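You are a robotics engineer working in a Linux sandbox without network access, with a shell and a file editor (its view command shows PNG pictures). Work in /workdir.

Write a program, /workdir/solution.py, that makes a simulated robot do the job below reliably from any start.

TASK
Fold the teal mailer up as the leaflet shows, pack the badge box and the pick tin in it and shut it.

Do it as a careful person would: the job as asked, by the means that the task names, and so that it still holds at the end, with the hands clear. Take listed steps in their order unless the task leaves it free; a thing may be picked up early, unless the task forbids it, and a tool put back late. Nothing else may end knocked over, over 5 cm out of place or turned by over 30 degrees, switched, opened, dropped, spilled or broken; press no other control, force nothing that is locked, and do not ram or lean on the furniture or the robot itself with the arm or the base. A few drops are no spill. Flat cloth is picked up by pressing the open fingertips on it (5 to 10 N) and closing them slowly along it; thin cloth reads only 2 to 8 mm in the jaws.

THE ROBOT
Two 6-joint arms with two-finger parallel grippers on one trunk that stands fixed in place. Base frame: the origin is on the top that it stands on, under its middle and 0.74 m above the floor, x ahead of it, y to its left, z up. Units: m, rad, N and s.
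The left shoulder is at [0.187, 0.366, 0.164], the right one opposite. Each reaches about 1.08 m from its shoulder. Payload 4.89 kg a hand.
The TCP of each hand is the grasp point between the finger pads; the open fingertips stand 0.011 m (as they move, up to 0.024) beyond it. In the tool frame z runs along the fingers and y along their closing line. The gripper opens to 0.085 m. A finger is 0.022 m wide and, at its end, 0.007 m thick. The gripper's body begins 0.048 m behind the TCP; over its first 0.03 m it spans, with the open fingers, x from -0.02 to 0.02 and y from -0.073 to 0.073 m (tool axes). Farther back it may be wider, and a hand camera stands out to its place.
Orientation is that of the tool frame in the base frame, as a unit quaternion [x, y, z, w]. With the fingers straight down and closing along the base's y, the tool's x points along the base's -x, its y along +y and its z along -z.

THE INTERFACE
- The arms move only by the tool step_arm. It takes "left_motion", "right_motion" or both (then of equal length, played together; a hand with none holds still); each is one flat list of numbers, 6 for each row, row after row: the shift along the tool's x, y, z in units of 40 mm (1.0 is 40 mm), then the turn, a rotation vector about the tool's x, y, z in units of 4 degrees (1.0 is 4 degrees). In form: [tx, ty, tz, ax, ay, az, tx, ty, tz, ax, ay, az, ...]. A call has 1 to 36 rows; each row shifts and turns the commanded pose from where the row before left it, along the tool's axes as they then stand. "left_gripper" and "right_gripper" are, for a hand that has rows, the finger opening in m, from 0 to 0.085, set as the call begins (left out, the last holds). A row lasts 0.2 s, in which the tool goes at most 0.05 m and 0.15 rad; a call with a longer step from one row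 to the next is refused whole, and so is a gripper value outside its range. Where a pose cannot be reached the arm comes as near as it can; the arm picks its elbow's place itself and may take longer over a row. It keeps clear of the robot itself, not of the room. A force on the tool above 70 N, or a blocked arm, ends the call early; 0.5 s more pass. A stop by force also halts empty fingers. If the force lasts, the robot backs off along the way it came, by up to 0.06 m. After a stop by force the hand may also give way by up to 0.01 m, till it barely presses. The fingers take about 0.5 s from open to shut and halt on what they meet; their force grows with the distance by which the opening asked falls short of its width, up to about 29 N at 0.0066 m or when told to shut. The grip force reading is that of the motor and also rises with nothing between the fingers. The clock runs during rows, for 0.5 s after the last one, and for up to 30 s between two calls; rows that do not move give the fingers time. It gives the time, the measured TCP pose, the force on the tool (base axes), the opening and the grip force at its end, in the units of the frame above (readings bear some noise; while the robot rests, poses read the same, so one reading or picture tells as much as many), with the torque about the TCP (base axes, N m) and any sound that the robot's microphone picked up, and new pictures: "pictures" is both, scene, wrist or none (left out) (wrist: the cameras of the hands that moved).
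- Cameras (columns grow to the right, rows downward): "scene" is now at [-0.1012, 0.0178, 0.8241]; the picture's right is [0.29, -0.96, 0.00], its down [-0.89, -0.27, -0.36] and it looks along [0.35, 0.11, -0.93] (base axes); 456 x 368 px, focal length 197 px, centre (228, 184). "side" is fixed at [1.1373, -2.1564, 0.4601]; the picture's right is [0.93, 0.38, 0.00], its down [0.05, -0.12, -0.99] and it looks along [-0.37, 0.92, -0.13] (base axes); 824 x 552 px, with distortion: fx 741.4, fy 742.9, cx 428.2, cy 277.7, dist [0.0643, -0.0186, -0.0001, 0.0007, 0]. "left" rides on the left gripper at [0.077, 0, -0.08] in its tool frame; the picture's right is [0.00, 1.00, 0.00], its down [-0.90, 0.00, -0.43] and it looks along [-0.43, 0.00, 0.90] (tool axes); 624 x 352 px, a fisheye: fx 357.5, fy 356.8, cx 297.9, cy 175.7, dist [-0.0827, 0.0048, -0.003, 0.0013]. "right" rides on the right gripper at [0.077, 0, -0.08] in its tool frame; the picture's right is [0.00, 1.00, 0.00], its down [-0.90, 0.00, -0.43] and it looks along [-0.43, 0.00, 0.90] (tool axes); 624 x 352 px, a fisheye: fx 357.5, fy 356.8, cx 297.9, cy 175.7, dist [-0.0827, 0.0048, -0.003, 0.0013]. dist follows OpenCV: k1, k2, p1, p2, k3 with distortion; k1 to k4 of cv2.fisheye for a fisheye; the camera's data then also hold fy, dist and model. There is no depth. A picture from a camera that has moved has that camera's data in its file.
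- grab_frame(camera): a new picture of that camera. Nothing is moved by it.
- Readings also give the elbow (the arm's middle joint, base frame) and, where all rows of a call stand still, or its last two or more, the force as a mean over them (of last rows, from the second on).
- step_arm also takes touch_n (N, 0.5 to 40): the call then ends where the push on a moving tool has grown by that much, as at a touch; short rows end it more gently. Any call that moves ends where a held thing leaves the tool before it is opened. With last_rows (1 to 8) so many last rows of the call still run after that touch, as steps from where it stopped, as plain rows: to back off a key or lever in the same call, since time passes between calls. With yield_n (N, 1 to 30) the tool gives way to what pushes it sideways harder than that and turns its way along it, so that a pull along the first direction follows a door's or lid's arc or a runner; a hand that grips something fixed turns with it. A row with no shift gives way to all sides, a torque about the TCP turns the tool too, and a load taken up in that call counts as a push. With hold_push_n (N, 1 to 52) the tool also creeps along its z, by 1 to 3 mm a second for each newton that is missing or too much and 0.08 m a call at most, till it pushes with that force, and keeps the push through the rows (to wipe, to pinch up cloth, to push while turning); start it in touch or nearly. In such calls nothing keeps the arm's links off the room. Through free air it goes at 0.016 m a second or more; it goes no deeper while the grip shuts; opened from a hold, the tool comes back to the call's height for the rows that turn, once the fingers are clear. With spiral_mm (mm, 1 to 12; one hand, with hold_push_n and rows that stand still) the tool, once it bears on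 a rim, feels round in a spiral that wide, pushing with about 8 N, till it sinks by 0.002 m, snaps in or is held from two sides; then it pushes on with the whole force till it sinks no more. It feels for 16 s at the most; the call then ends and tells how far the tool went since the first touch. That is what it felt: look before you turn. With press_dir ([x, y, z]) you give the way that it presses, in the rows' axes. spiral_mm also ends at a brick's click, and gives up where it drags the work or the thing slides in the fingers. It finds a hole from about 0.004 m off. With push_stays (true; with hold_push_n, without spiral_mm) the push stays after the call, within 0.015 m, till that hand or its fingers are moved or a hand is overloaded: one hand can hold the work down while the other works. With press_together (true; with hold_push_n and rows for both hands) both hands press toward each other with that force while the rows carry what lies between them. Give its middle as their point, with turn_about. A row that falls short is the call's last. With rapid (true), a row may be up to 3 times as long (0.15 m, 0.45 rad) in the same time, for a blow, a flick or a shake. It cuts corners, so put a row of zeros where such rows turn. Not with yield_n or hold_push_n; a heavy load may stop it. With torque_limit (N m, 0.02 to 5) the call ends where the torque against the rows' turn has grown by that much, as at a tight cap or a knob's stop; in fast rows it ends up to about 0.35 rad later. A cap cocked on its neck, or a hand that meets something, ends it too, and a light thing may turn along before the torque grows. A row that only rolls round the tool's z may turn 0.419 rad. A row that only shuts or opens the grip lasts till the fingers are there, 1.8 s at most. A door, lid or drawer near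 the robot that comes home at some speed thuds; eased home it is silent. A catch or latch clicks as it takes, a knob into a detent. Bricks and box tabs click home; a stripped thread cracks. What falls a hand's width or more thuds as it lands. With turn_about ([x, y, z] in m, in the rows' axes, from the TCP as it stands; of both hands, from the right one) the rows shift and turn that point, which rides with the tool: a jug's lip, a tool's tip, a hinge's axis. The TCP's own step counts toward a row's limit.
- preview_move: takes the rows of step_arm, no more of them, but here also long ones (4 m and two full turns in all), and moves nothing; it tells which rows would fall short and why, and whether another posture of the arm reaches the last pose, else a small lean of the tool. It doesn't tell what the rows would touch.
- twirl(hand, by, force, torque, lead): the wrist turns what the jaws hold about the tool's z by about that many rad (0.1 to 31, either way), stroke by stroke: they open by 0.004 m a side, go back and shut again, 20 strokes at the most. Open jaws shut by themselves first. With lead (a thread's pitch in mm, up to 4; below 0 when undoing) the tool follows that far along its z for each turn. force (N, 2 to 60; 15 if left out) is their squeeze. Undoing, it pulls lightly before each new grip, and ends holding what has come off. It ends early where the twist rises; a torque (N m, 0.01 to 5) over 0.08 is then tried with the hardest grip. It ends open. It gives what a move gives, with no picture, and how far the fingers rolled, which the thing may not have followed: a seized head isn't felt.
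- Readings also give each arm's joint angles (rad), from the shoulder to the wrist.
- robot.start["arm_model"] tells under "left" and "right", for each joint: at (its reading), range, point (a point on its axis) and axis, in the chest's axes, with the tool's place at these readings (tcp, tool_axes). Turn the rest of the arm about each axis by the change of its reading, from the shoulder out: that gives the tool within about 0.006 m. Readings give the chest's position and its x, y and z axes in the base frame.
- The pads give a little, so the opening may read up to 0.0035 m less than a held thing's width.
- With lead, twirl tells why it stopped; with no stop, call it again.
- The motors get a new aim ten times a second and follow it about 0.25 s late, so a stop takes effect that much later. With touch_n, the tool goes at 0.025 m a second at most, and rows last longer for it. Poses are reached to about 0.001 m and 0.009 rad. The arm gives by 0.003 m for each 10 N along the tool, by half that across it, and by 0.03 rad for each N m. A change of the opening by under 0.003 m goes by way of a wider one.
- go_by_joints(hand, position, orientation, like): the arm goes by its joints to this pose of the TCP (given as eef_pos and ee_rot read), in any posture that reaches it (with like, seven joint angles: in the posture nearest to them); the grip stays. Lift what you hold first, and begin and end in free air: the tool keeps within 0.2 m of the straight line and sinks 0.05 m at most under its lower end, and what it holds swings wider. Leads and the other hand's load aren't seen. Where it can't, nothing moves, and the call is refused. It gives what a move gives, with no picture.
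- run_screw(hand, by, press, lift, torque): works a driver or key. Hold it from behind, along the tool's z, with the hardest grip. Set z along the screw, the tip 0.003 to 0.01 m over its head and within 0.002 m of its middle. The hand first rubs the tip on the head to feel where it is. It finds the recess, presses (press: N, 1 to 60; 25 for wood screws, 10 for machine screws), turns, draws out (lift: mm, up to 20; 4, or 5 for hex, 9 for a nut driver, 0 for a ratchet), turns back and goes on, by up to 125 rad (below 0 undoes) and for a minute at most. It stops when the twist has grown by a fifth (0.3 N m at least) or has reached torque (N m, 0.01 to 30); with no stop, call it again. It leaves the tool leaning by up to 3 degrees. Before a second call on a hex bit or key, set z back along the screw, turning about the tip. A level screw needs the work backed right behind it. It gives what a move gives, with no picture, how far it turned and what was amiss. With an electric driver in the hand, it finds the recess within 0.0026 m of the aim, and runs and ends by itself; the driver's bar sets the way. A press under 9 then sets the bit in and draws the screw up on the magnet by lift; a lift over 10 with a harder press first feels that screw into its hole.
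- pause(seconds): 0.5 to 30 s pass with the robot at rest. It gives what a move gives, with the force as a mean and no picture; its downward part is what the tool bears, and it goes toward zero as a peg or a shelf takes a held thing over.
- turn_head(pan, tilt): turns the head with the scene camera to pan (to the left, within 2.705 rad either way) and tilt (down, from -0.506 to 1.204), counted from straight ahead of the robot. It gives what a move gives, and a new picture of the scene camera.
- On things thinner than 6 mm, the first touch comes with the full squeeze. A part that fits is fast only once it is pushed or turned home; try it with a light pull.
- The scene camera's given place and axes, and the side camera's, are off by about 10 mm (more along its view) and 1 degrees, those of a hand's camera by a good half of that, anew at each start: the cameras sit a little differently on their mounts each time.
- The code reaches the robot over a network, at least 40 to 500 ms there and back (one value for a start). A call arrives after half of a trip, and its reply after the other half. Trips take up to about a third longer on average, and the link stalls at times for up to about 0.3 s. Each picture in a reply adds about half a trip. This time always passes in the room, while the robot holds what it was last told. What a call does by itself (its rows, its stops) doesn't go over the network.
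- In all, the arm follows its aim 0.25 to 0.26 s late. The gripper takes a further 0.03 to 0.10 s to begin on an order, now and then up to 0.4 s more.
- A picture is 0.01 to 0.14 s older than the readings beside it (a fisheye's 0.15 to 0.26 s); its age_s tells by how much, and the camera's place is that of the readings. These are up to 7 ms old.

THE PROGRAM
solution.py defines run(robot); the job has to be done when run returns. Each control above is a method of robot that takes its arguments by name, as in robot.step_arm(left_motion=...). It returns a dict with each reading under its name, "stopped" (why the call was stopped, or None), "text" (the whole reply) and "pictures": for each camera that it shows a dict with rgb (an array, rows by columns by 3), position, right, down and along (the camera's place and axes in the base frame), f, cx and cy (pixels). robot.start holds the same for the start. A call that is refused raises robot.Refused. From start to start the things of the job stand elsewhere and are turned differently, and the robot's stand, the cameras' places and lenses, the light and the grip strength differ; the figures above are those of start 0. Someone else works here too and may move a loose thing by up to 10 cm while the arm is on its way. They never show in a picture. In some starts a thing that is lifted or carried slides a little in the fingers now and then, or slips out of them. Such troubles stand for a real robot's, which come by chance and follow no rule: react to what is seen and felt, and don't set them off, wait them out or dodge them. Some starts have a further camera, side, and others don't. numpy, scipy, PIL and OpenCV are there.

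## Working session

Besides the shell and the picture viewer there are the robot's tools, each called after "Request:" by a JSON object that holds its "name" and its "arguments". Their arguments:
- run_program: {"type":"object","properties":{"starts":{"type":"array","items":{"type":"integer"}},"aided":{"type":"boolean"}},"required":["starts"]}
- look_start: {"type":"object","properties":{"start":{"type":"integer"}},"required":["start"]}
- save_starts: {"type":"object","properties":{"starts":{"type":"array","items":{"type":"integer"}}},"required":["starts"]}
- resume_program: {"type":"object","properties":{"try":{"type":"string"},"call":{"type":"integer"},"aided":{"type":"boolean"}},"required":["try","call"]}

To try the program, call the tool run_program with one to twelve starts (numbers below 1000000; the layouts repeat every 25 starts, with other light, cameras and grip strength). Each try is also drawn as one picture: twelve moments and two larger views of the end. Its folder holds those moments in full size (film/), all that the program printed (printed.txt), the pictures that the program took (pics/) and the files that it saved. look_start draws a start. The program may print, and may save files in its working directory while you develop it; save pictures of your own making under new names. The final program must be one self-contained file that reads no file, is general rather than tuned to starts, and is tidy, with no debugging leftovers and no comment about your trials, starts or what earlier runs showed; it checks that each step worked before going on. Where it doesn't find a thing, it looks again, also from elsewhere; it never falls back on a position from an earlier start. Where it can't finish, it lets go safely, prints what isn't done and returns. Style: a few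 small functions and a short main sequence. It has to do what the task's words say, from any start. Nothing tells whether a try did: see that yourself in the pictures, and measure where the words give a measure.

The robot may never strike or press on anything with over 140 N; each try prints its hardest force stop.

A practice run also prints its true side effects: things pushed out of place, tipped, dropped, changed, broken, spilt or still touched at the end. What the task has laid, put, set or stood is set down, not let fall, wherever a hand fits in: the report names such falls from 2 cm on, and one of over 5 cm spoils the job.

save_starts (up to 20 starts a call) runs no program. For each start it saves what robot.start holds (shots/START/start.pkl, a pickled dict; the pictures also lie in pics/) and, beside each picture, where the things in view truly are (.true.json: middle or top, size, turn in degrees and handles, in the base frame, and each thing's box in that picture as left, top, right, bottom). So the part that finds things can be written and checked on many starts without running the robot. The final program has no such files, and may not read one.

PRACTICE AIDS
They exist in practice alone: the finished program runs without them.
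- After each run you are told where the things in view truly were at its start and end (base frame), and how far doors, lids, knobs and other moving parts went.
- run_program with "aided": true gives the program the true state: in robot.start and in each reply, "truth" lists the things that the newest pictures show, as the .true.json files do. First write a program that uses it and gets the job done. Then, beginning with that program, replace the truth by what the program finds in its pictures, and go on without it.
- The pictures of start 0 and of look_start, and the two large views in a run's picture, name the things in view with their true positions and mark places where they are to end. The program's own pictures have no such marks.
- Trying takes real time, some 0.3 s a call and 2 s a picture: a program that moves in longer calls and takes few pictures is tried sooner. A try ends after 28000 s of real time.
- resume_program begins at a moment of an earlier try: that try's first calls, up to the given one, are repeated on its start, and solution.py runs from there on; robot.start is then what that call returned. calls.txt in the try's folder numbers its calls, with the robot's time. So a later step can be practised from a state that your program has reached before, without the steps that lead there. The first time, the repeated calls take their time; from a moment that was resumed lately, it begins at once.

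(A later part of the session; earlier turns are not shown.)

Request:
{"name": "run_program", "arguments": {"starts": [3102,3103,3105,3107,3109,3110,3111,3117,3118,3119,3120,3124], "aided": true}}

```text
start 3102: the program ran to its end; ended at 1127 s after 596 calls; force stops 1, the hardest at 70 N; side effects: none; picture: runs/086_start3102/film.png
truly, at the start (base frame, m): teal mailer middle [0.337, 0.056, 0.002], turned 78.0 degrees; badge box middle [0.228, -0.35, 0.009], turned 106.0 degrees; teal mailer inside top [0.333, 0.056, 0.003], turned 78.0 degrees; pick tin middle [0.235, 0.315, 0.008], turned 58.0 degrees; teal mailer left front ear middle [0.394, -0.062, 0.002], turned to -0.0 degrees (shut 90.0, open 0.0); teal mailer front wall middle [0.417, 0.038, 0.002], turned to 0.0 degrees (shut 90.0, open 0.0); teal mailer left inner wall middle [0.3, -0.119, 0.002], turned to 0.0 degrees (shut 90.0, open 0.0); teal mailer left wall top middle [0.307, -0.087, 0.002], turned to 0.0 degrees (shut 90.0, open 0.0); teal mailer left outer wall middle [0.313, -0.055, 0.002], turned to -0.0 degrees (shut 90.0, open 0.0); teal mailer right inner wall middle [0.374, 0.23, 0.002], turned to 0.0 degrees (shut 90.0, open 0.0); teal mailer right front ear middle [0.437, 0.139, 0.002], turned to -0.0 degrees (shut 90.0, open 0.0); teal mailer left back ear middle [0.237, -0.028, 0.002], turned to 0.0 degrees (shut 90.0, open 0.0); teal mailer right wall top middle [0.368, 0.198, 0.002], turned to 0.0 degrees (shut 90.0, open 0.0)
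truly, at the end (base frame, m): teal mailer middle [0.355, 0.065, 0.002], turned 97.0 degrees; badge box middle [0.362, 0.065, 0.012], turned 97.0 degrees; teal mailer inside top [0.351, 0.064, 0.003], turned 97.0 degrees; pick tin middle [0.361, 0.064, 0.028], turned -83.0 degrees; teal mailer left wall top middle [0.365, -0.015, 0.06], turned to 93.5 degrees (shut 90.0, open 0.0); teal mailer right wall top middle [0.345, 0.144, 0.06], turned to 93.2 degrees (shut 90.0, open 0.0); teal mailer left front ear middle [0.396, -0.011, 0.031], turned to 89.4 degrees (shut 90.0, open 0.0); teal mailer right front ear middle [0.376, 0.148, 0.031], turned to 89.4 degrees (shut 90.0, open 0.0); teal mailer left lid wing middle [0.361, -0.005, 0.037], turned to 94.5 degrees (shut 90.0, open 0.0); teal mailer left outer wall middle [0.366, -0.018, 0.031], turned to 89.5 degrees (shut 90.0, open 0.0); teal mailer right lid wing middle [0.343, 0.133, 0.037], turned to 97.8 degrees (shut 90.0, open 0.0); teal mailer right outer wall middle [0.345, 0.148, 0.031], turned to 89.5 degrees (shut 90.0, open 0.0); teal mailer left inner wall middle [0.365, -0.011, 0.031], turned to 85.8 degrees (shut 90.0, open 0.0); teal mailer right inner wall middle [0.345, 0.141, 0.031], turned to 86.1 degrees (shut 90.0, open 0.0); teal mailer lid middle [0.353, 0.064, 0.058], turned to 93.5 degrees (shut 90.0, open 0.0); teal mailer front wall middle [0.409, 0.072, 0.031], turned to 85.9 degrees (shut 90.0, open 0.0)
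truly, parts that move: teal mailer left front ear turns from 90 (shut) to 0 (open) degrees: -0 at the start, -27.9 to 161.6 on the way, 89.4 at the end; teal mailer front wall turns from 90 (shut) to 0 (open) degrees: 0 at the start, 0 to 149 on the way, 85.9 at the end; teal mailer left inner wall turns from 90 (shut) to 0 (open) degrees: 0 at the start, 0 to 104.6 on the way, 85.8 at the end; teal mailer left wall top turns from 90 (shut) to 0 (open) degrees: 0 at the start, -1.5 to 94.8 on the way, 93.5 at the end; teal mailer left outer wall turns from 90 (shut) to 0 (open) degrees: -0 at the start, -0.8 to 90.3 on the way, 89.5 at the end; teal mailer right inner wall turns from 90 (shut) to 0 (open) degrees: 0 at the start, 0 to 106.9 on the way, 86.1 at the end; teal mailer right front ear turns from 90 (shut) to 0 (open) degrees: -0 at the start, -27.9 to 168.2 on the way, 89.4 at the end; teal mailer left back ear turns from 90 (shut) to 0 (open) degrees: 0 at the start, -26.7 to 155 on the way, 89.4 at the end
survey 10 (0.341 0.056 78) err(0.7 -4.0 0.2) leaflet (-0.180 0.110 89) badge(0.234 -0.357 105) pick (0.241 0.299 56) pan (-170 170) (-170 170) | cal 8 err(-1.3 0.1 -0.1) (98 98 98 97 97 99 97 98)
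54 tuck l20 -> 98% (53) err(-1.6 0.4 -0.1) tuck=46
92 B l47 -> 98% (0) err(-1.0 -0.1 -0.0) B=85 tuck=12 eB+=-12 eB-=-12
122 F r41 -> 97% (92) err(-0.4 0.4 -0.1) F=85 eF+=-9 eF-=-9
158 eB+ l11 -> 85% (23) err(-1.2 0.5 0.1) eB+=80
181 eF+ l24 -> 98% (8) err(-1.3 0.6 -0.0) -> 97% (21) err(-1.3 0.5 -0.1) eF+=86
207 slide l94 -> 97% () err(-0.6 1.2 0.1) (0.355 0.063 96)
225 eB- r25 -> 92% (22) err(-0.6 0.6 0.2) eB-=79
246 eF- r47 -> 94% (5) err(-0.6 0.8 0.0) -> 94% (12) err(-0.9 0.7 0.1) eF-=86
274 wall+ l16 [the left hand stopped: stopped in row 8 (right hand): the force on the tool passed its limit at 70 N (the read] -> 90% (17 0 21) err(-0.7 1.7 -0.1) i+71/36 t+21/53 F=86 B=82 eF+=70 eB+=80 o+=49 t+=21 i+=71
318 wall+ l16 -> 95% (98 2) err(-0.2 1.5 0.3) eF-81/84 F=84 B=84 L+
354 wall- r40 -> 97% (104 0) err(-0.5 1.2 0.0) F=85 B=85 L-
402 pack badge l (0.228 -0.351 105) to (0.330 -0.310 136) -> 97% () err(-0.4 1.2 0.0) packed 0 badge(-364 79 9 38 0) pick (265 86 8 -40 0)
434 pack badge l (0.327 -0.310 136) to box -> 96% () err(-0.4 1.7 -0.2) packed 1 badge(-0 -9 12 0 0) pick (266 83 8 -40 0)
471 pack pick  r (0.238 0.312 57) to box -> 96% () err(-0.8 1.6 -0.1) packed 2 badge(0 -9 12 0 0) pick (0 -8 28 0 0)
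502 w+ l58 -> 97% (33) err(-0.5 1.5 0.0) w+=98
522 w- r77 -> 97% (36) err(-0.6 1.5 -0.2) w-=94
545 bend r50 -> 95% (78) err(-1.5 1.4 0.2) tuck=59
569 shut r30 -> 98% (43 0) err(-0.3 1.7 -0.2) lid=91 tuck=88
The mailer is folded, packed and shut.
real 1850 sim 1126 calls 596

start 3103: the program ran to its end; ended at 1598 s after 807 calls; force stops 1, the hardest at 70 N; side effects: none; picture: runs/086_start3103/film.png
truly, at the start (base frame, m): teal mailer middle [0.221, 0.157, 0.002], turned 71.0 degrees; badge box middle [0.151, -0.234, 0.009], turned -153.0 degrees; teal mailer inside top [0.217, 0.158, 0.003], turned 71.0 degrees; pick tin middle [0.21, 0.399, 0.008], turned -170.0 degrees; teal mailer front wall middle [0.298, 0.131, 0.002], turned to 0.0 degrees (shut 90.0, open 0.0); teal mailer left front ear middle [0.264, 0.034, 0.002], turned to -0.0 degrees (shut 90.0, open 0.0); teal mailer right front ear middle [0.331, 0.228, 0.002], turned to -0.0 degrees (shut 90.0, open 0.0); teal mailer left outer wall middle [0.184, 0.05, 0.002], turned to -0.0 degrees (shut 90.0, open 0.0); teal mailer left wall top middle [0.174, 0.019, 0.002], turned to 0.0 degrees (shut 90.0, open 0.0); teal mailer left inner wall middle [0.163, -0.011, 0.002], turned to 0.0 degrees (shut 90.0, open 0.0); teal mailer right outer wall middle [0.258, 0.264, 0.002], turned to -0.0 degrees (shut 90.0, open 0.0); teal mailer right wall top middle [0.269, 0.295, 0.002], turned to 0.0 degrees (shut 90.0, open 0.0)
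truly, at the end (base frame, m): teal mailer middle [0.264, 0.117, 0.002], turned 71.0 degrees; badge box middle [0.272, 0.115, 0.012], turned -108.0 degrees; teal mailer inside top [0.26, 0.118, 0.003], turned 71.0 degrees; pick tin middle [0.271, 0.112, 0.028], turned 71.0 degrees; teal mailer right wall top middle [0.29, 0.193, 0.06], turned to 94.9 degrees (shut 90.0, open 0.0); teal mailer left wall top middle [0.239, 0.041, 0.06], turned to 92.4 degrees (shut 90.0, open 0.0); teal mailer right front ear middle [0.319, 0.183, 0.031], turned to 89.4 degrees (shut 90.0, open 0.0); teal mailer left front ear middle [0.268, 0.031, 0.031], turned to 89.4 degrees (shut 90.0, open 0.0); teal mailer right lid wing middle [0.286, 0.184, 0.037], turned to 94.8 degrees (shut 90.0, open 0.0); teal mailer left lid wing middle [0.241, 0.052, 0.037], turned to 99.3 degrees (shut 90.0, open 0.0); teal mailer right outer wall middle [0.291, 0.196, 0.031], turned to 89.6 degrees (shut 90.0, open 0.0); teal mailer left outer wall middle [0.238, 0.038, 0.031], turned to 89.5 degrees (shut 90.0, open 0.0); teal mailer right inner wall middle [0.289, 0.19, 0.031], turned to 85.2 degrees (shut 90.0, open 0.0); teal mailer left inner wall middle [0.24, 0.044, 0.031], turned to 86.9 degrees (shut 90.0, open 0.0); teal mailer lid middle [0.264, 0.117, 0.058], turned to 91.3 degrees (shut 90.0, open 0.0); teal mailer front wall middle [0.316, 0.099, 0.031], turned to 86.3 degrees (shut 90.0, open 0.0)
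truly, parts that move: teal mailer front wall turns from 90 (shut) to 0 (open) degrees: 0 at the start, 0 to 149.4 on the way, 86.3 at the end; teal mailer left front ear turns from 90 (shut) to 0 (open) degrees: -0 at the start, -30 to 163.7 on the way, 89.4 at the end; teal mailer right front ear turns from 90 (shut) to 0 (open) degrees: -0 at the start, -30 to 163.6 on the way, 89.4 at the end; teal mailer left outer wall turns from 90 (shut) to 0 (open) degrees: -0 at the start, -0.3 to 90.4 on the way, 89.5 at the end; teal mailer left wall top turns from 90 (shut) to 0 (open) degrees: 0 at the start, -1.8 to 94 on the way, 92.4 at the end; teal mailer left inner wall turns from 90 (shut) to 0 (open) degrees: 0 at the start, 0 to 109.7 on the way, 86.9 at the end; teal mailer right outer wall turns from 90 (shut) to 0 (open) degrees: -0 at the start, -0.2 to 90.5 on the way, 89.6 at the end; teal mailer right wall top turns from 90 (shut) to 0 (open) degrees: 0 at the start, -0.7 to 97.8 on the way, 94.9 at the end
survey 10 (0.214 0.158 71) err(-2.0 7.3 -0.2) leaflet (-0.240 0.110 100) badge(0.141 -0.233 27) pick (0.203 0.393 8) pan (-170 170) (-170 170) | cal 8 err(-0.6 -0.5 -0.1) (97 97 96 97 97 96 98 99)
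53 slide r34 -> 97% () err(-0.9 -0.7 -0.1) (0.280 0.146 77)
74 tuck l33 -> 98% (64) err(-1.6 -0.2 -0.0) tuck=49
109 B l38 -> 97% (0) err(-0.8 -0.9 0.1) B=86 tuck=14 eB+=-13 eB-=-13
141 F r21 -> 97% (92) err(-0.5 0.7 -0.0) F=86 eF+=-12 eF-=-10
182 eB- r14 -> 96% (21) err(-0.9 0.2 0.1) eB-78/82 eB-=78
207 eF- r40 -> 97% (4) err(-0.4 0.3 -0.1) -> 96% (10) err(-0.9 -0.1 -0.2) eF-90/86 eF-=90
235 slide l85 -> 97% () err(-0.8 0.0 -0.2) eF-90/86 (0.271 0.133 55)
252 eB+ l29 -> 93% (22) err(-0.8 -0.4 -0.2) eB+=82
273 eF+ l14 -> 93% (12) err(-0.9 -0.1 -0.4) eF+=83
296 wall+ l16 [the left hand stopped: stopped in row 10 (right hand): the force on the tool passed its limit at 70 N (the rea] -> 90% (17 17 4) err(-0.6 0.2 -0.2) i+21/35 t+66/56 eF-81/85 F=86 B=71 eF+=70 eB+=83 o+=48 t+=66 i+=21
341 wall+ l16 -> 94% (13 15 26) err(-0.6 0.5 -0.1) i+21/41 t+74/56 eF-81/85 eF+70/86 F=85 B=86 eF+=70 eB+=82 o+=51 t+=74 i+=21
379 wall+ l16 -> 94% (10 16 31) err(-0.6 0.7 0.2) i+18/49 t+83/56 eF-80/85 eF+70/86 -> 92% (19 32 59) err(-0.8 0.4 0.1) i+57/49 t+47/56 eF-81/85 eF+70/86 F=86 B=85 eF+=70 eB+=83 o+=52 t+=47 i+=57
421 wall+ l16 -> 96% (95 2) err(-1.0 0.1 0.4) tuck16/13 eF-80/85 F=85 B=86 L+
461 wall- r9 [the right hand slid off the card] -> 96% (28 5 54) err(-0.6 0.6 -0.2) tuck16/13 eF-80/85 F=85 B=86 eF-=70 eB-=76 t-=4 i-=21
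490 eF- r20 -> 96% (3) err(-1.0 0.6 -0.1) tuck18/13 -> 95% (9) err(-0.6 0.7 0.0) eF-94/90 -> 95% (16) err(-0.0 0.5 0.2) eF-77/90 t-4/-1 eF-=77
524 wall- r12 -> 96% (103 0) err(-1.0 0.4 -0.3) tuck16/13 F=85 B=85 L-
564 pack badge l (0.150 -0.236 27) to box -> 95% () err(-0.5 0.6 -0.1) packed 1 badge(1 -9 12 -0 0) pick (188 201 8 -45 0)
595 pack pick  r (0.212 0.398 9) to (0.060 0.210 158) -> 96% () err(-0.6 0.5 -0.1) packed 1 badge(1 -9 12 -0 0) pick (-52 217 8 -77 0)
631 pack pick  r (0.063 0.210 158) to box -> 96% () err(-0.5 0.9 0.0) packed 2 badge(1 -8 12 -0 0) pick (-3 -8 28 -0 0)
683 w+ l24 -> 95% (35) err(-1.0 0.3 -0.2) w+=94
708 slide l64 -> 97% () err(-0.8 0.5 -0.3) (0.264 0.113 71)
725 w- r34 -> 94% (19) err(-1.3 1.0 -0.1) w-=99
750 bend r37 -> 94% (28) err(-0.8 1.0 -0.3) tuck=57
776 shut r22 -> 96% (42 0) err(-1.1 0.9 0.1) lid=91 tuck=88
The mailer is folded, packed and shut.
real 2469 sim 1598 calls 807

start 3105: the program ran to its end; ended at 831 s after 410 calls; force stops 0; side effects: none; picture: runs/086_start3105/film.png
truly, at the start (base frame, m): teal mailer middle [0.269, 0.132, 0.002], turned 125.0 degrees; badge box middle [0.173, -0.259, 0.009], turned 168.0 degrees; teal mailer inside top [0.266, 0.129, 0.003], turned 125.0 degrees; pick tin middle [0.264, 0.398, 0.008], turned -71.0 degrees; teal mailer left inner wall middle [0.371, -0.015, 0.002], turned to 0.0 degrees (shut 90.0, open 0.0); teal mailer left wall top middle [0.353, 0.012, 0.002], turned to 0.0 degrees (shut 90.0, open 0.0); teal mailer left front ear middle [0.394, 0.093, 0.002], turned to -0.0 degrees (shut 90.0, open 0.0); teal mailer left outer wall middle [0.334, 0.039, 0.002], turned to -0.0 degrees (shut 90.0, open 0.0); teal mailer left back ear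 middle [0.262, 0.001, 0.002], turned to 0.0 degrees (shut 90.0, open 0.0); teal mailer front wall middle [0.336, 0.178, 0.002], turned to 0.0 degrees (shut 90.0, open 0.0)
truly, at the end (base frame, m): teal mailer middle [0.328, 0.126, 0.002], turned 70.0 degrees; badge box middle [0.147, -0.315, 0.009], turned 160.0 degrees; teal mailer inside top [0.324, 0.127, 0.003], turned 70.0 degrees; pick tin middle [0.264, 0.398, 0.008], turned -71.0 degrees; teal mailer tuck flap middle [0.274, 0.145, 0.187], turned to 12.0 degrees (shut 90.0, open 0.0); teal mailer left lid wing middle [0.241, 0.058, 0.112], turned to 0.6 degrees (shut 90.0, open 0.0); teal mailer right lid wing middle [0.303, 0.234, 0.112], turned to -1.3 degrees (shut 90.0, open 0.0); teal mailer left wall top middle [0.301, 0.05, 0.061], turned to 80.7 degrees (shut 90.0, open 0.0); teal mailer right wall top middle [0.355, 0.201, 0.06], turned to 94.1 degrees (shut 90.0, open 0.0); teal mailer left front ear middle [0.331, 0.039, 0.031], turned to 89.4 degrees (shut 90.0, open 0.0); teal mailer lid middle [0.272, 0.146, 0.111], turned to 2.8 degrees (shut 90.0, open 0.0); teal mailer right front ear middle [0.385, 0.19, 0.031], turned to 89.4 degrees (shut 90.0, open 0.0); teal mailer left outer wall middle [0.3, 0.047, 0.031], turned to 89.5 degrees (shut 90.0, open 0.0); teal mailer left inner wall middle [0.302, 0.054, 0.033], turned to 98.5 degrees (shut 90.0, open 0.0); teal mailer right outer wall middle [0.356, 0.204, 0.031], turned to 89.5 degrees (shut 90.0, open 0.0); teal mailer right inner wall middle [0.354, 0.197, 0.031], turned to 85.2 degrees (shut 90.0, open 0.0)
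truly, parts that move: teal mailer left inner wall turns from 90 (shut) to 0 (open) degrees: 0 at the start, 0 to 111 on the way, 98.5 at the end; teal mailer left wall top turns from 90 (shut) to 0 (open) degrees: 0 at the start, -1.8 to 89.6 on the way, 80.7 at the end; teal mailer left front ear turns from 90 (shut) to 0 (open) degrees: -0 at the start, -29.4 to 163.5 on the way, 89.4 at the end; teal mailer left outer wall turns from 90 (shut) to 0 (open) degrees: -0 at the start, -1 to 90.4 on the way, 89.5 at the end; teal mailer left back ear turns from 90 (shut) to 0 (open) degrees: 0 at the start, -27.8 to 155.3 on the way, 89.4 at the end; teal mailer front wall turns from 90 (shut) to 0 (open) degrees: 0 at the start, 0 to 149.2 on the way, 85.5 at the end; teal mailer right front ear turns from 90 (shut) to 0 (open) degrees: -0 at the start, -29.4 to 164.4 on the way, 89.4 at the end; teal mailer right outer wall turns from 90 (shut) to 0 (open) degrees: -0 at the start, -0.2 to 90.4 on the way, 89.5 at the end
survey 10 (0.271 0.135 125) err(2.4 -3.1 0.3) leaflet (-0.220 0.147 86) badge(0.177 -0.256 169) pick (0.265 0.400 108) pan (-170 170) (-170 170) | cal 8 err(-0.6 0.4 -0.0) (96 98 97 99 96 98 97 98)
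54 slide r22 -> 97% () err(-1.0 -0.6 -0.1) (0.330 0.126 72)
75 tuck l25 -> 97% (60) err(-1.5 0.1 -0.1) tuck=44
111 B l37 -> 98% (0) err(-1.1 -0.6 -0.0) B=86 tuck=13 eB+=-13 eB-=-13
143 F r41 -> 98% (95) err(-0.6 0.4 0.3) F=85 eF+=-11 eF-=-10
177 eB+ l23 -> 88% (22) err(-0.8 -0.3 0.2) tuck14/11 eB+=79
198 eF+ l17 -> 97% (9) err(-1.0 0.4 0.1) tuck15/11 eF+83/86 -> 96% (22) err(-1.1 0.2 0.1) eF+83/86 eF+=83
225 eB- r22 -> 94% (22) err(-0.4 0.1 0.1) eB-=79
244 eF- r40 -> 95% (8) err(-0.5 0.1 -0.0) eF-83/86 -> 96% (17) err(-1.0 -0.1 -0.0) eF-89/86 eF-=89
271 wall+ l16 -> 96% (97 2) err(-0.7 0.9 0.1) eF-90/86 F=84 B=85 L+
332 wall- r30 -> 97% (101 0) err(-1.0 0.6 0.1) F=85 B=86 L-
382 pack badge l (0.172 -0.261 168) to box [the left hand stopped: stopped in row 1 (left hand): the force on the tool changed by as much as was asked; th] -> 97% () err(-1.0 0.8 0.3) packed 0 badge(-475 22 9 90 0) pick (236 151 8 39 0)
410 ?
Not done: pack and what follows.
[there is no place for the mailer where the arms can work on it]
real 1434 sim 830 calls 410

start 3107: the program ran to its end; ended at 1412 s after 640 calls; force stops 0; side effects: none; picture: runs/086_start3107/film.png
truly, at the start (base frame, m): teal mailer middle [0.26, -0.001, 0.002], turned 97.0 degrees; badge box middle [0.138, -0.275, 0.009], turned -149.0 degrees; teal mailer inside top [0.257, -0.002, 0.003], turned 97.0 degrees; pick tin middle [0.171, 0.342, 0.008], turned -4.0 degrees; teal mailer left front ear middle [0.354, -0.093, 0.002], turned to -0.0 degrees (shut 90.0, open 0.0); teal mailer front wall middle [0.341, 0.01, 0.002], turned to -0.0 degrees (shut 90.0, open 0.0); teal mailer left inner wall middle [0.284, -0.178, 0.002], turned to 0.0 degrees (shut 90.0, open 0.0); teal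 mailer left wall top middle [0.279, -0.146, 0.002], turned to 0.0 degrees (shut 90.0, open 0.0); teal mailer left outer wall middle [0.275, -0.113, 0.002], turned to -0.0 degrees (shut 90.0, open 0.0)
truly, at the end (base frame, m): teal mailer middle [0.267, 0.103, 0.002], turned 68.0 degrees; badge box middle [0.274, 0.103, 0.012], turned -111.0 degrees; teal mailer inside top [0.264, 0.105, 0.003], turned 68.0 degrees; pick tin middle [0.278, 0.105, 0.028], turned 68.0 degrees; teal mailer left wall top middle [0.238, 0.029, 0.06], turned to 93.9 degrees (shut 90.0, open 0.0); teal mailer right wall top middle [0.297, 0.178, 0.06], turned to 93.0 degrees (shut 90.0, open 0.0); teal mailer left front ear middle [0.267, 0.017, 0.031], turned to 89.4 degrees (shut 90.0, open 0.0); teal mailer right front ear middle [0.326, 0.166, 0.031], turned to 89.4 degrees (shut 90.0, open 0.0); teal mailer left lid wing middle [0.241, 0.038, 0.037], turned to 95.0 degrees (shut 90.0, open 0.0); teal mailer left outer wall middle [0.237, 0.025, 0.031], turned to 89.5 degrees (shut 90.0, open 0.0); teal mailer left inner wall middle [0.239, 0.032, 0.031], turned to 85.4 degrees (shut 90.0, open 0.0); teal mailer lid middle [0.267, 0.103, 0.058], turned to 91.3 degrees (shut 90.0, open 0.0); teal mailer front wall middle [0.318, 0.083, 0.031], turned to 86.8 degrees (shut 90.0, open 0.0); teal mailer right lid wing middle [0.292, 0.168, 0.037], turned to 97.7 degrees (shut 90.0, open 0.0); teal mailer right outer wall middle [0.298, 0.181, 0.031], turned to 89.5 degrees (shut 90.0, open 0.0); teal mailer tuck flap middle [0.314, 0.085, 0.03], turned to 88.2 degrees (shut 90.0, open 0.0)
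truly, parts that move: teal mailer left front ear turns from 90 (shut) to 0 (open) degrees: -0 at the start, -27.8 to 166.4 on the way, 89.4 at the end; teal mailer front wall turns from 90 (shut) to 0 (open) degrees: -0 at the start, -0.2 to 148.6 on the way, 86.8 at the end; teal mailer left inner wall turns from 90 (shut) to 0 (open) degrees: 0 at the start, 0 to 109.1 on the way, 85.4 at the end; teal mailer left wall top turns from 90 (shut) to 0 (open) degrees: 0 at the start, -1.3 to 94.5 on the way, 93.9 at the end; teal mailer left outer wall turns from 90 (shut) to 0 (open) degrees: -0 at the start, -1.2 to 90.4 on the way, 89.5 at the end; teal mailer left back ear turns from 90 (shut) to 0 (open) degrees: 0 at the start, -28.3 to 155.4 on the way, 89.4 at the end; teal mailer back wall turns from 90 (shut) to 0 (open) degrees: -0 at the start, -0.2 to 148.6 on the way, 91.3 at the end; teal mailer right outer wall turns from 90 (shut) to 0 (open) degrees: -0 at the start, -0.2 to 90.4 on the way, 89.5 at the end
survey 10 (0.262 0.001 97) err(1.4 -2.3 -0.0) leaflet (-0.250 0.100 76) badge(0.137 -0.276 31) pick (0.172 0.341 -180) pan (-170 170) (-170 170) | cal 8 err(-0.3 0.1 -0.1) (95 98 93 97 91 96 97 98)
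54 slide r65 -> 96% () err(-0.4 -0.3 -0.2) (0.258 0.063 58)
74 tuck l26 -> 98% (60) err(-0.6 0.1 -0.3) tuck=45
108 B l22 -> 97% (0) err(0.3 -0.4 -0.3) B=86 tuck=12 eB+=-13 eB-=-14
141 F r41 -> 97% (91) err(1.3 0.3 -0.0) F=85 eF+=-10 eF-=-9
179 eB+ l33 -> 83% (21) err(0.6 0.0 -0.4) eB+=79
201 eF+ l16 -> 94% (9) err(0.5 0.3 -0.1) -> 94% (22) err(0.2 0.2 -0.1) eF+=84
228 slide l88 -> 94% () err(0.7 0.6 -0.1) (0.296 0.149 81)
245 eB- r21 -> 85% (24) err(0.8 -0.5 0.0) eB-=80
269 eF- r46 -> 92% (6) err(0.6 -0.5 0.0) eF-85/88 eB-79/82 -> 93% (13) err(0.5 -0.1 -0.0) eF-=85
298 wall+ l16 -> 94% (94 2) err(0.5 0.7 0.2) tuck15/11 eF-84/88 lid1/5 F=85 B=87 L+
354 wall- r36 -> 94% (99 0) err(0.5 0.9 -0.4) tuck16/11 lid1/5 F=85 B=87 L-
407 pack badge l (0.119 -0.265 59) to box -> 96% () err(0.7 1.5 -0.1) tuck14/10 packed 1 badge(1 -7 12 0 0) pick (166 155 8 -84 0)
448 pack pick  r (0.172 0.342 175) to (0.060 0.230 128) -> 96% () err(0.8 1.5 -0.1) tuck13/10 packed 1 badge(1 -7 12 0 0) pick (32 239 8 47 0)
490 pack pick  r (0.064 0.226 128) to box -> 95% () err(-0.0 1.5 -0.2) packed 2 badge(2 -7 12 0 0) pick (5 -10 28 0 0)
523 w- r53 -> 95% (33) err(0.1 1.3 0.2) w-=95
546 slide l55 -> 97% () err(0.1 1.3 0.1) (0.266 0.103 69)
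563 w+ l26 -> 95% (31) err(0.9 1.1 -0.4) w+=98
586 bend r37 -> 91% (38) err(1.1 1.2 -0.2) tuck=59
612 shut r22 -> 96% (42 0) err(0.8 1.1 -0.3) lid=91 tuck=88
The mailer is folded, packed and shut.
real 2147 sim 1411 calls 640

start 3109: the program ran to its end; ended at 1761 s after 810 calls; force stops 0; side effects: none; picture: runs/086_start3109/film.png
truly, at the start (base frame, m): teal mailer middle [0.165, -0.057, 0.002], turned 65.0 degrees; badge box middle [0.203, -0.327, 0.009], turned 0.0 degrees; teal mailer inside top [0.161, -0.055, 0.003], turned 65.0 degrees; pick tin middle [0.18, 0.351, 0.008], turned 78.0 degrees; teal mailer right inner wall middle [0.241, 0.104, 0.002], turned to 0.0 degrees (shut 90.0, open 0.0); teal mailer right front ear middle [0.281, 0.002, 0.002], turned to -0.0 degrees (shut 90.0, open 0.0); teal mailer right wall top middle [0.227, 0.075, 0.002], turned to 0.0 degrees (shut 90.0, open 0.0); teal mailer right outer wall middle [0.213, 0.046, 0.002], turned to -0.0 degrees (shut 90.0, open 0.0); teal mailer left front ear middle [0.194, -0.184, 0.002], turned to -0.0 degrees (shut 90.0, open 0.0); teal mailer front wall middle [0.239, -0.092, 0.002], turned to 0.0 degrees (shut 90.0, open 0.0)
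truly, at the end (base frame, m): teal mailer middle [0.181, -0.002, 0.002], turned 102.0 degrees; badge box middle [0.188, 0.001, 0.012], turned 102.0 degrees; teal mailer inside top [0.177, -0.003, 0.003], turned 102.0 degrees; pick tin middle [0.187, -0.002, 0.028], turned -78.0 degrees; teal mailer left wall top middle [0.198, -0.08, 0.06], turned to 93.1 degrees (shut 90.0, open 0.0); teal mailer right wall top middle [0.164, 0.076, 0.06], turned to 94.0 degrees (shut 90.0, open 0.0); teal mailer left front ear middle [0.229, -0.074, 0.031], turned to 89.4 degrees (shut 90.0, open 0.0); teal mailer right front ear middle [0.194, 0.083, 0.031], turned to 89.4 degrees (shut 90.0, open 0.0); teal mailer left lid wing middle [0.195, -0.07, 0.037], turned to 96.0 degrees (shut 90.0, open 0.0); teal mailer right lid wing middle [0.165, 0.064, 0.037], turned to 99.8 degrees (shut 90.0, open 0.0); teal mailer left outer wall middle [0.199, -0.084, 0.031], turned to 89.5 degrees (shut 90.0, open 0.0); teal mailer left inner wall middle [0.197, -0.077, 0.031], turned to 86.2 degrees (shut 90.0, open 0.0); teal mailer right outer wall middle [0.163, 0.08, 0.031], turned to 89.5 degrees (shut 90.0, open 0.0); teal mailer right inner wall middle [0.165, 0.073, 0.031], turned to 85.3 degrees (shut 90.0, open 0.0); teal mailer lid middle [0.181, -0.002, 0.058], turned to 91.3 degrees (shut 90.0, open 0.0); teal mailer front wall middle [0.234, 0.01, 0.031], turned to 86.4 degrees (shut 90.0, open 0.0)
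truly, parts that move: teal mailer right inner wall turns from 90 (shut) to 0 (open) degrees: 0 at the start, 0 to 109.4 on the way, 85.3 at the end; teal mailer right front ear turns from 90 (shut) to 0 (open) degrees: -0 at the start, -28.5 to 164.2 on the way, 89.4 at the end; teal mailer right wall top turns from 90 (shut) to 0 (open) degrees: 0 at the start, -0.1 to 94.6 on the way, 94 at the end; teal mailer right outer wall turns from 90 (shut) to 0 (open) degrees: -0 at the start, -0.3 to 90.4 on the way, 89.5 at the end; teal mailer left front ear turns from 90 (shut) to 0 (open) degrees: -0 at the start, -28.5 to 163.2 on the way, 89.4 at the end; teal mailer front wall turns from 90 (shut) to 0 (open) degrees: 0 at the start, 0 to 148.8 on the way, 86.4 at the end; teal mailer right back ear turns from 90 (shut) to 0 (open) degrees: 0 at the start, -28.3 to 156 on the way, 89.5 at the end; teal mailer back wall turns from 90 (shut) to 0 (open) degrees: -0 at the start, -0.2 to 148.7 on the way, 91.3 at the end
170) (-170 170) | cal 8 err(-0.5 -0.9 0.1) (96 98 85 95 98 97 97 98)
52 slide l21 -> 96% () err(-0.8 -0.4 -0.1) (0.221 -0.066 124)
74 tuck r26 -> 96% (59) err(-1.2 -0.3 -0.2) tuck=45
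110 B r15 -> 97% (0) err(-0.7 -0.8 -0.1) tuck16/12 B=86 tuck=16 eB+=-14 eB-=-13
141 F r22 -> 97% (91) err(-0.1 0.8 -0.2) tuck16/11 F=85 eF+=-11 eF-=-10
177 slide l76 -> 97% () err(0.2 0.2 -0.1) tuck15/11 (0.204 -0.008 129)
195 eB- r29 -> 94% (23) err(0.3 0.5 0.1) tuck15/11 eF--9/-12 eB-80/83 eB-=80
217 eF- r22 -> 95% (7) err(0.2 0.7 0.1) tuck15/11 eF-82/86 -> 95% (13) err(-0.1 0.7 -0.1) eF-82/86 eF-=82
245 slide l76 -> 96% () err(0.2 -0.1 -0.2) eF-82/86 (0.210 -0.054 56)
261 eB+ l29 -> 87% (23) err(-0.2 -0.6 -0.1) eB+80/83 eB+=80
284 eF+ l27 -> 93% (9) err(0.5 -0.4 0.2) eF+83/87 -> 95% (22) err(-0.2 -0.4 0.2) eF+83/87 eB+79/83 eF+=83
311 wall+ l7 -> 95% (13 15 30) err(-0.4 0.1 -0.2) tuck17/12 eF-82/86 eF+83/87 F=86 B=84 eF+=70 eB+=81 o+=52 t+=49 i+=52
368 wall+ l7 -> 94% (98 2) err(-0.7 -0.2 -0.2) tuck17/12 eF-82/86 F=86 B=84 L+
405 slide l72 -> 95% () err(-0.3 1.0 0.3) eF-81/86 (0.224 -0.038 101)
421 wall- r23 -> 96% (16 15 34) err(-0.2 0.6 0.3) eF-81/86 F=85 B=85 eF-=70 eB-=81 o-=50 t-=54 i-=54
471 wall- r54 -> 97% (103 0) err(-0.6 0.6 -0.3) F=85 B=85 L-
501 pack badge l (0.204 -0.328 -180) to box -> 96% () err(-1.0 1.1 -0.2) packed 1 badge(3 -9 12 0 0) pick (389 -21 8 -22 0)
531 pack pick  l (0.184 0.345 78) to (0.140 0.210 10) [the left hand stopped: fell short] -> 96% () err(-1.1 1.0 -0.2) packed 1 badge(3 -9 12 0 0) pick (389 -21 8 -22 0)
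563 pack pick  l (0.183 0.346 78) to (0.120 0.200 32) [the left hand stopped: fell short] -> 96% () err(-0.9 1.1 -0.1) packed 1 badge(3 -9 12 0 0) pick (389 -21 8 -22 0)
593 slide l41 -> 95% () err(-0.4 0.7 -0.4) (0.180 -0.004 104)
610 pack pick  l (0.183 0.347 79) to (0.110 0.240 23) [the left hand stopped: fell short] -> 96% () err(-0.2 0.8 -0.4) packed 1 badge(2 -9 12 0 0) pick (344 -85 8 -26 0)
642 pack pick  r (0.182 0.347 78) to (0.150 0.230 176) -> 96% () err(-0.5 0.9 -0.4) packed 1 badge(2 -9 12 0 0) pick (233 -27 8 -18 0)
677 pack pick  r (0.153 0.226 86) to box -> 96% () err(-0.2 1.0 -0.1) packed 2 badge(2 -9 12 0 0) pick (-0 -6 28 0 0)
709 w+ l21 -> 96% (16) err(-0.7 0.8 -0.3) tuck8/11 w+=100
733 w- r41 -> 96% (18) err(-1.3 1.0 -0.3) w-=96
756 bend r31 -> 93% (54) err(-0.6 0.8 -0.5) tuck=58
782 shut r23 -> 96% (32 0) err(-0.8 0.5 0.3) lid88/91 lid=88 tuck=91
The mailer is folded, packed and shut.
real 2417 sim 1761 calls 810

start 3110: the program ran to its end; ended at 1388 s after 662 calls; force stops 1, the hardest at 70 N; side effects: none; picture: runs/086_start3110/film.png
truly, at the start (base frame, m): teal mailer middle [0.193, -0.048, 0.002], turned 66.0 degrees; badge box middle [0.216, -0.325, 0.009], turned -43.0 degrees; teal mailer inside top [0.19, -0.047, 0.003], turned 66.0 degrees; pick tin middle [0.086, 0.295, 0.008], turned -57.0 degrees
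truly, at the end (base frame, m): teal mailer middle [0.209, -0.003, 0.002], turned 99.0 degrees; badge box middle [0.217, 0.001, 0.012], turned -81.0 degrees; teal mailer inside top [0.205, -0.004, 0.003], turned 99.0 degrees; pick tin middle [0.217, -0.002, 0.028], turned 99.0 degrees; teal mailer left wall top middle [0.222, -0.082, 0.06], turned to 92.7 degrees (shut 90.0, open 0.0); teal mailer right wall top middle [0.197, 0.076, 0.06], turned to 94.3 degrees (shut 90.0, open 0.0); teal mailer left front ear middle [0.253, -0.077, 0.031], turned to 89.4 degrees (shut 90.0, open 0.0); teal mailer right front ear middle [0.228, 0.081, 0.031], turned to 89.4 degrees (shut 90.0, open 0.0); teal mailer left lid wing middle [0.22, -0.072, 0.037], turned to 97.0 degrees (shut 90.0, open 0.0); teal mailer left outer wall middle [0.223, -0.085, 0.031], turned to 89.5 degrees (shut 90.0, open 0.0); teal mailer left inner wall middle [0.222, -0.078, 0.031], turned to 86.6 degrees (shut 90.0, open 0.0); teal mailer lid middle [0.209, -0.003, 0.058], turned to 91.3 degrees (shut 90.0, open 0.0); teal mailer right lid wing middle [0.197, 0.065, 0.037], turned to 96.9 degrees (shut 90.0, open 0.0); teal mailer front wall middle [0.263, 0.006, 0.031], turned to 85.9 degrees (shut 90.0, open 0.0); teal mailer right outer wall middle [0.196, 0.08, 0.031], turned to 89.5 degrees (shut 90.0, open 0.0); teal mailer tuck flap middle [0.259, 0.005, 0.03], turned to 88.2 degrees (shut 90.0, open 0.0)
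truly, parts that move: teal mailer right front ear turns from 90 (shut) to 0 (open) degrees: -0 at the start, -28.9 to 165 on the way, 89.4 at the end; teal mailer right wall top turns from 90 (shut) to 0 (open) degrees: 0 at the start, -0.7 to 94.4 on the way, 94.3 at the end; teal mailer right inner wall turns from 90 (shut) to 0 (open) degrees: 0 at the start, 0 to 109.2 on the way, 85 at the end; teal mailer right outer wall turns from 90 (shut) to 0 (open) degrees: -0 at the start, -0.2 to 90.4 on the way, 89.5 at the end; teal mailer front wall turns from 90 (shut) to 0 (open) degrees: 0 at the start, 0 to 149 on the way, 85.9 at the end; teal mailer right back ear turns from 90 (shut) to 0 (open) degrees: 0 at the start, -28.1 to 161.5 on the way, 89.5 at the end; teal mailer back wall turns from 90 (shut) to 0 (open) degrees: -0 at the start, -0.1 to 148.5 on the way, 91.3 at the end; teal mailer left front ear turns from 90 (shut) to 0 (open) degrees: -0 at the start, -28.9 to 164.2 on the way, 89.4 at the end
survey 10 (0.191 -0.045 66) err(2.5 2.9 0.2) leaflet (-0.255 0.048 84) badge(0.223 -0.325 135) pick (0.084 0.301 124) pan (-170 170) (-170 170) | cal 8 err(-0.8 -0.3 0.1) (97 98 89 95 98 97 99 99)
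52 slide l49 -> 97% () err(-0.3 0.2 0.0) (0.224 -0.048 122)
72 tuck r26 -> 97% (59) err(-0.8 0.5 0.1) tuck=45
107 B r11 -> 92% (0) err(0.1 0.1 -0.2) tuck14/10 w+0/-17 B=86 tuck=14 eB+=-14 eB-=-13
140 F r23 -> 95% (94) err(0.6 1.0 0.3) tuck14/10 w+0/-17 F=86 eF+=-11 eF-=-10
178 eB- r2 [the right hand stopped: stopped in row 21 (left hand): the force on the tool passed its limit at 70 N (the rea] -> 96% (23) err(0.6 1.3 0.3) w+0/-17 eB-=82
200 eF- r26 -> 97% (8) err(0.3 0.8 0.2) eF-83/86 w+0/-17 eB-82/85 -> 96% (17) err(-0.1 0.8 0.1) w+0/-17 eF-=89
227 slide l112 -> 93% () err(-1.4 0.5 0.1) w+0/-17 (0.203 -0.037 55)
245 eB+ l26 -> 90% (22) err(-1.4 0.4 0.0) tuck14/10 w+0/-17 eB+=83
267 eF+ l27 -> 92% (8) err(-1.6 -0.3 0.0) tuck14/10 eF+83/88 w+0/-17 -> 91% (20) err(-1.0 -0.1 0.1) eF+83/88 w+0/-17 eF+=83
296 wall+ l16 -> 86% (13 1 26) err(-0.0 1.0 0.5) tuck16/11 w+0/-19 i+61/50 t+42/51 eF-83/86 eF+83/88 F=86 B=88 eF+=70 eB+=82 o+=50 t+=42 i+=61
353 wall+ l16 -> 87% (98 2) err(-0.8 0.8 0.4) tuck16/11 w+0/-19 eF-82/86 F=85 B=87 L+
388 slide l81 -> 90% () err(0.0 1.5 0.3) w+0/-19 eF-81/86 (0.216 -0.003 101)
406 wall- r24 -> 90% (101 0) err(-0.1 1.0 -0.4) w+0/-19 F=85 B=87 L-
458 pack badge l (0.217 -0.324 137) to box -> 88% () err(0.1 1.2 -0.2) w+0/-19 packed 1 badge(2 -9 12 0 0) pick (315 69 8 22 0)
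496 pack pick  r (0.086 0.294 123) to (0.000 0.240 5) -> 88% () err(0.3 1.6 -0.2) w+0/-19 packed 1 badge(2 -10 12 0 0) pick (278 159 8 85 0)
527 pack pick  r (0.005 0.241 6) to box -> 89% () err(-0.2 1.3 -0.1) w+0/-19 packed 2 badge(3 -10 12 0 0) pick (-0 -9 28 0 0)
561 w+ l26 -> 96% (23) err(-0.1 1.4 -0.1) w+=97
586 w- r52 -> 97% (20) err(-0.2 1.5 -0.1) w-=97
607 bend r51 -> 92% (58) err(0.1 1.2 -0.4) tuck=58
633 shut r30 -> 97% (42 0) err(-0.3 0.8 0.1) lid=91 tuck=88
The mailer is folded, packed and shut.
real 2190 sim 1387 calls 662

start 3111: the program ran to its end; ended at 657 s after 282 calls; force stops 1, the hardest at 70 N; side effects: none; picture: runs/086_start3111/film.png
truly, at the start (base frame, m): teal mailer middle [0.058, -0.15, 0.002], turned -83.0 degrees; badge box middle [0.173, 0.27, 0.009], turned -43.0 degrees; teal mailer inside top [0.062, -0.15, 0.003], turned -83.0 degrees; pick tin middle [0.253, -0.602, 0.008], turned -99.0 degrees; leaflet middle [0.55, -0.146, 0.133], turned -96.0 degrees; teal mailer tuck flap middle [0.296, -0.122, 0.002], turned to -0.0 degrees (shut 90.0, open 0.0); teal mailer left lid wing middle [0.209, -0.038, 0.002], turned to 0.0 degrees (shut 90.0, open 0.0); teal mailer lid middle [0.219, -0.131, 0.002], turned to -0.0 degrees (shut 90.0, open 0.0); blue dish towel middle [0.586, 0.285, 0.019]; teal mailer right lid wing middle [0.231, -0.224, 0.002], turned to 0.0 degrees (shut 90.0, open 0.0); teal mailer left back ear middle [0.126, -0.039, 0.002], turned to 0.0 degrees (shut 90.0, open 0.0); teal mailer back wall middle [0.14, -0.141, 0.002], turned to -0.0 degrees (shut 90.0, open 0.0)
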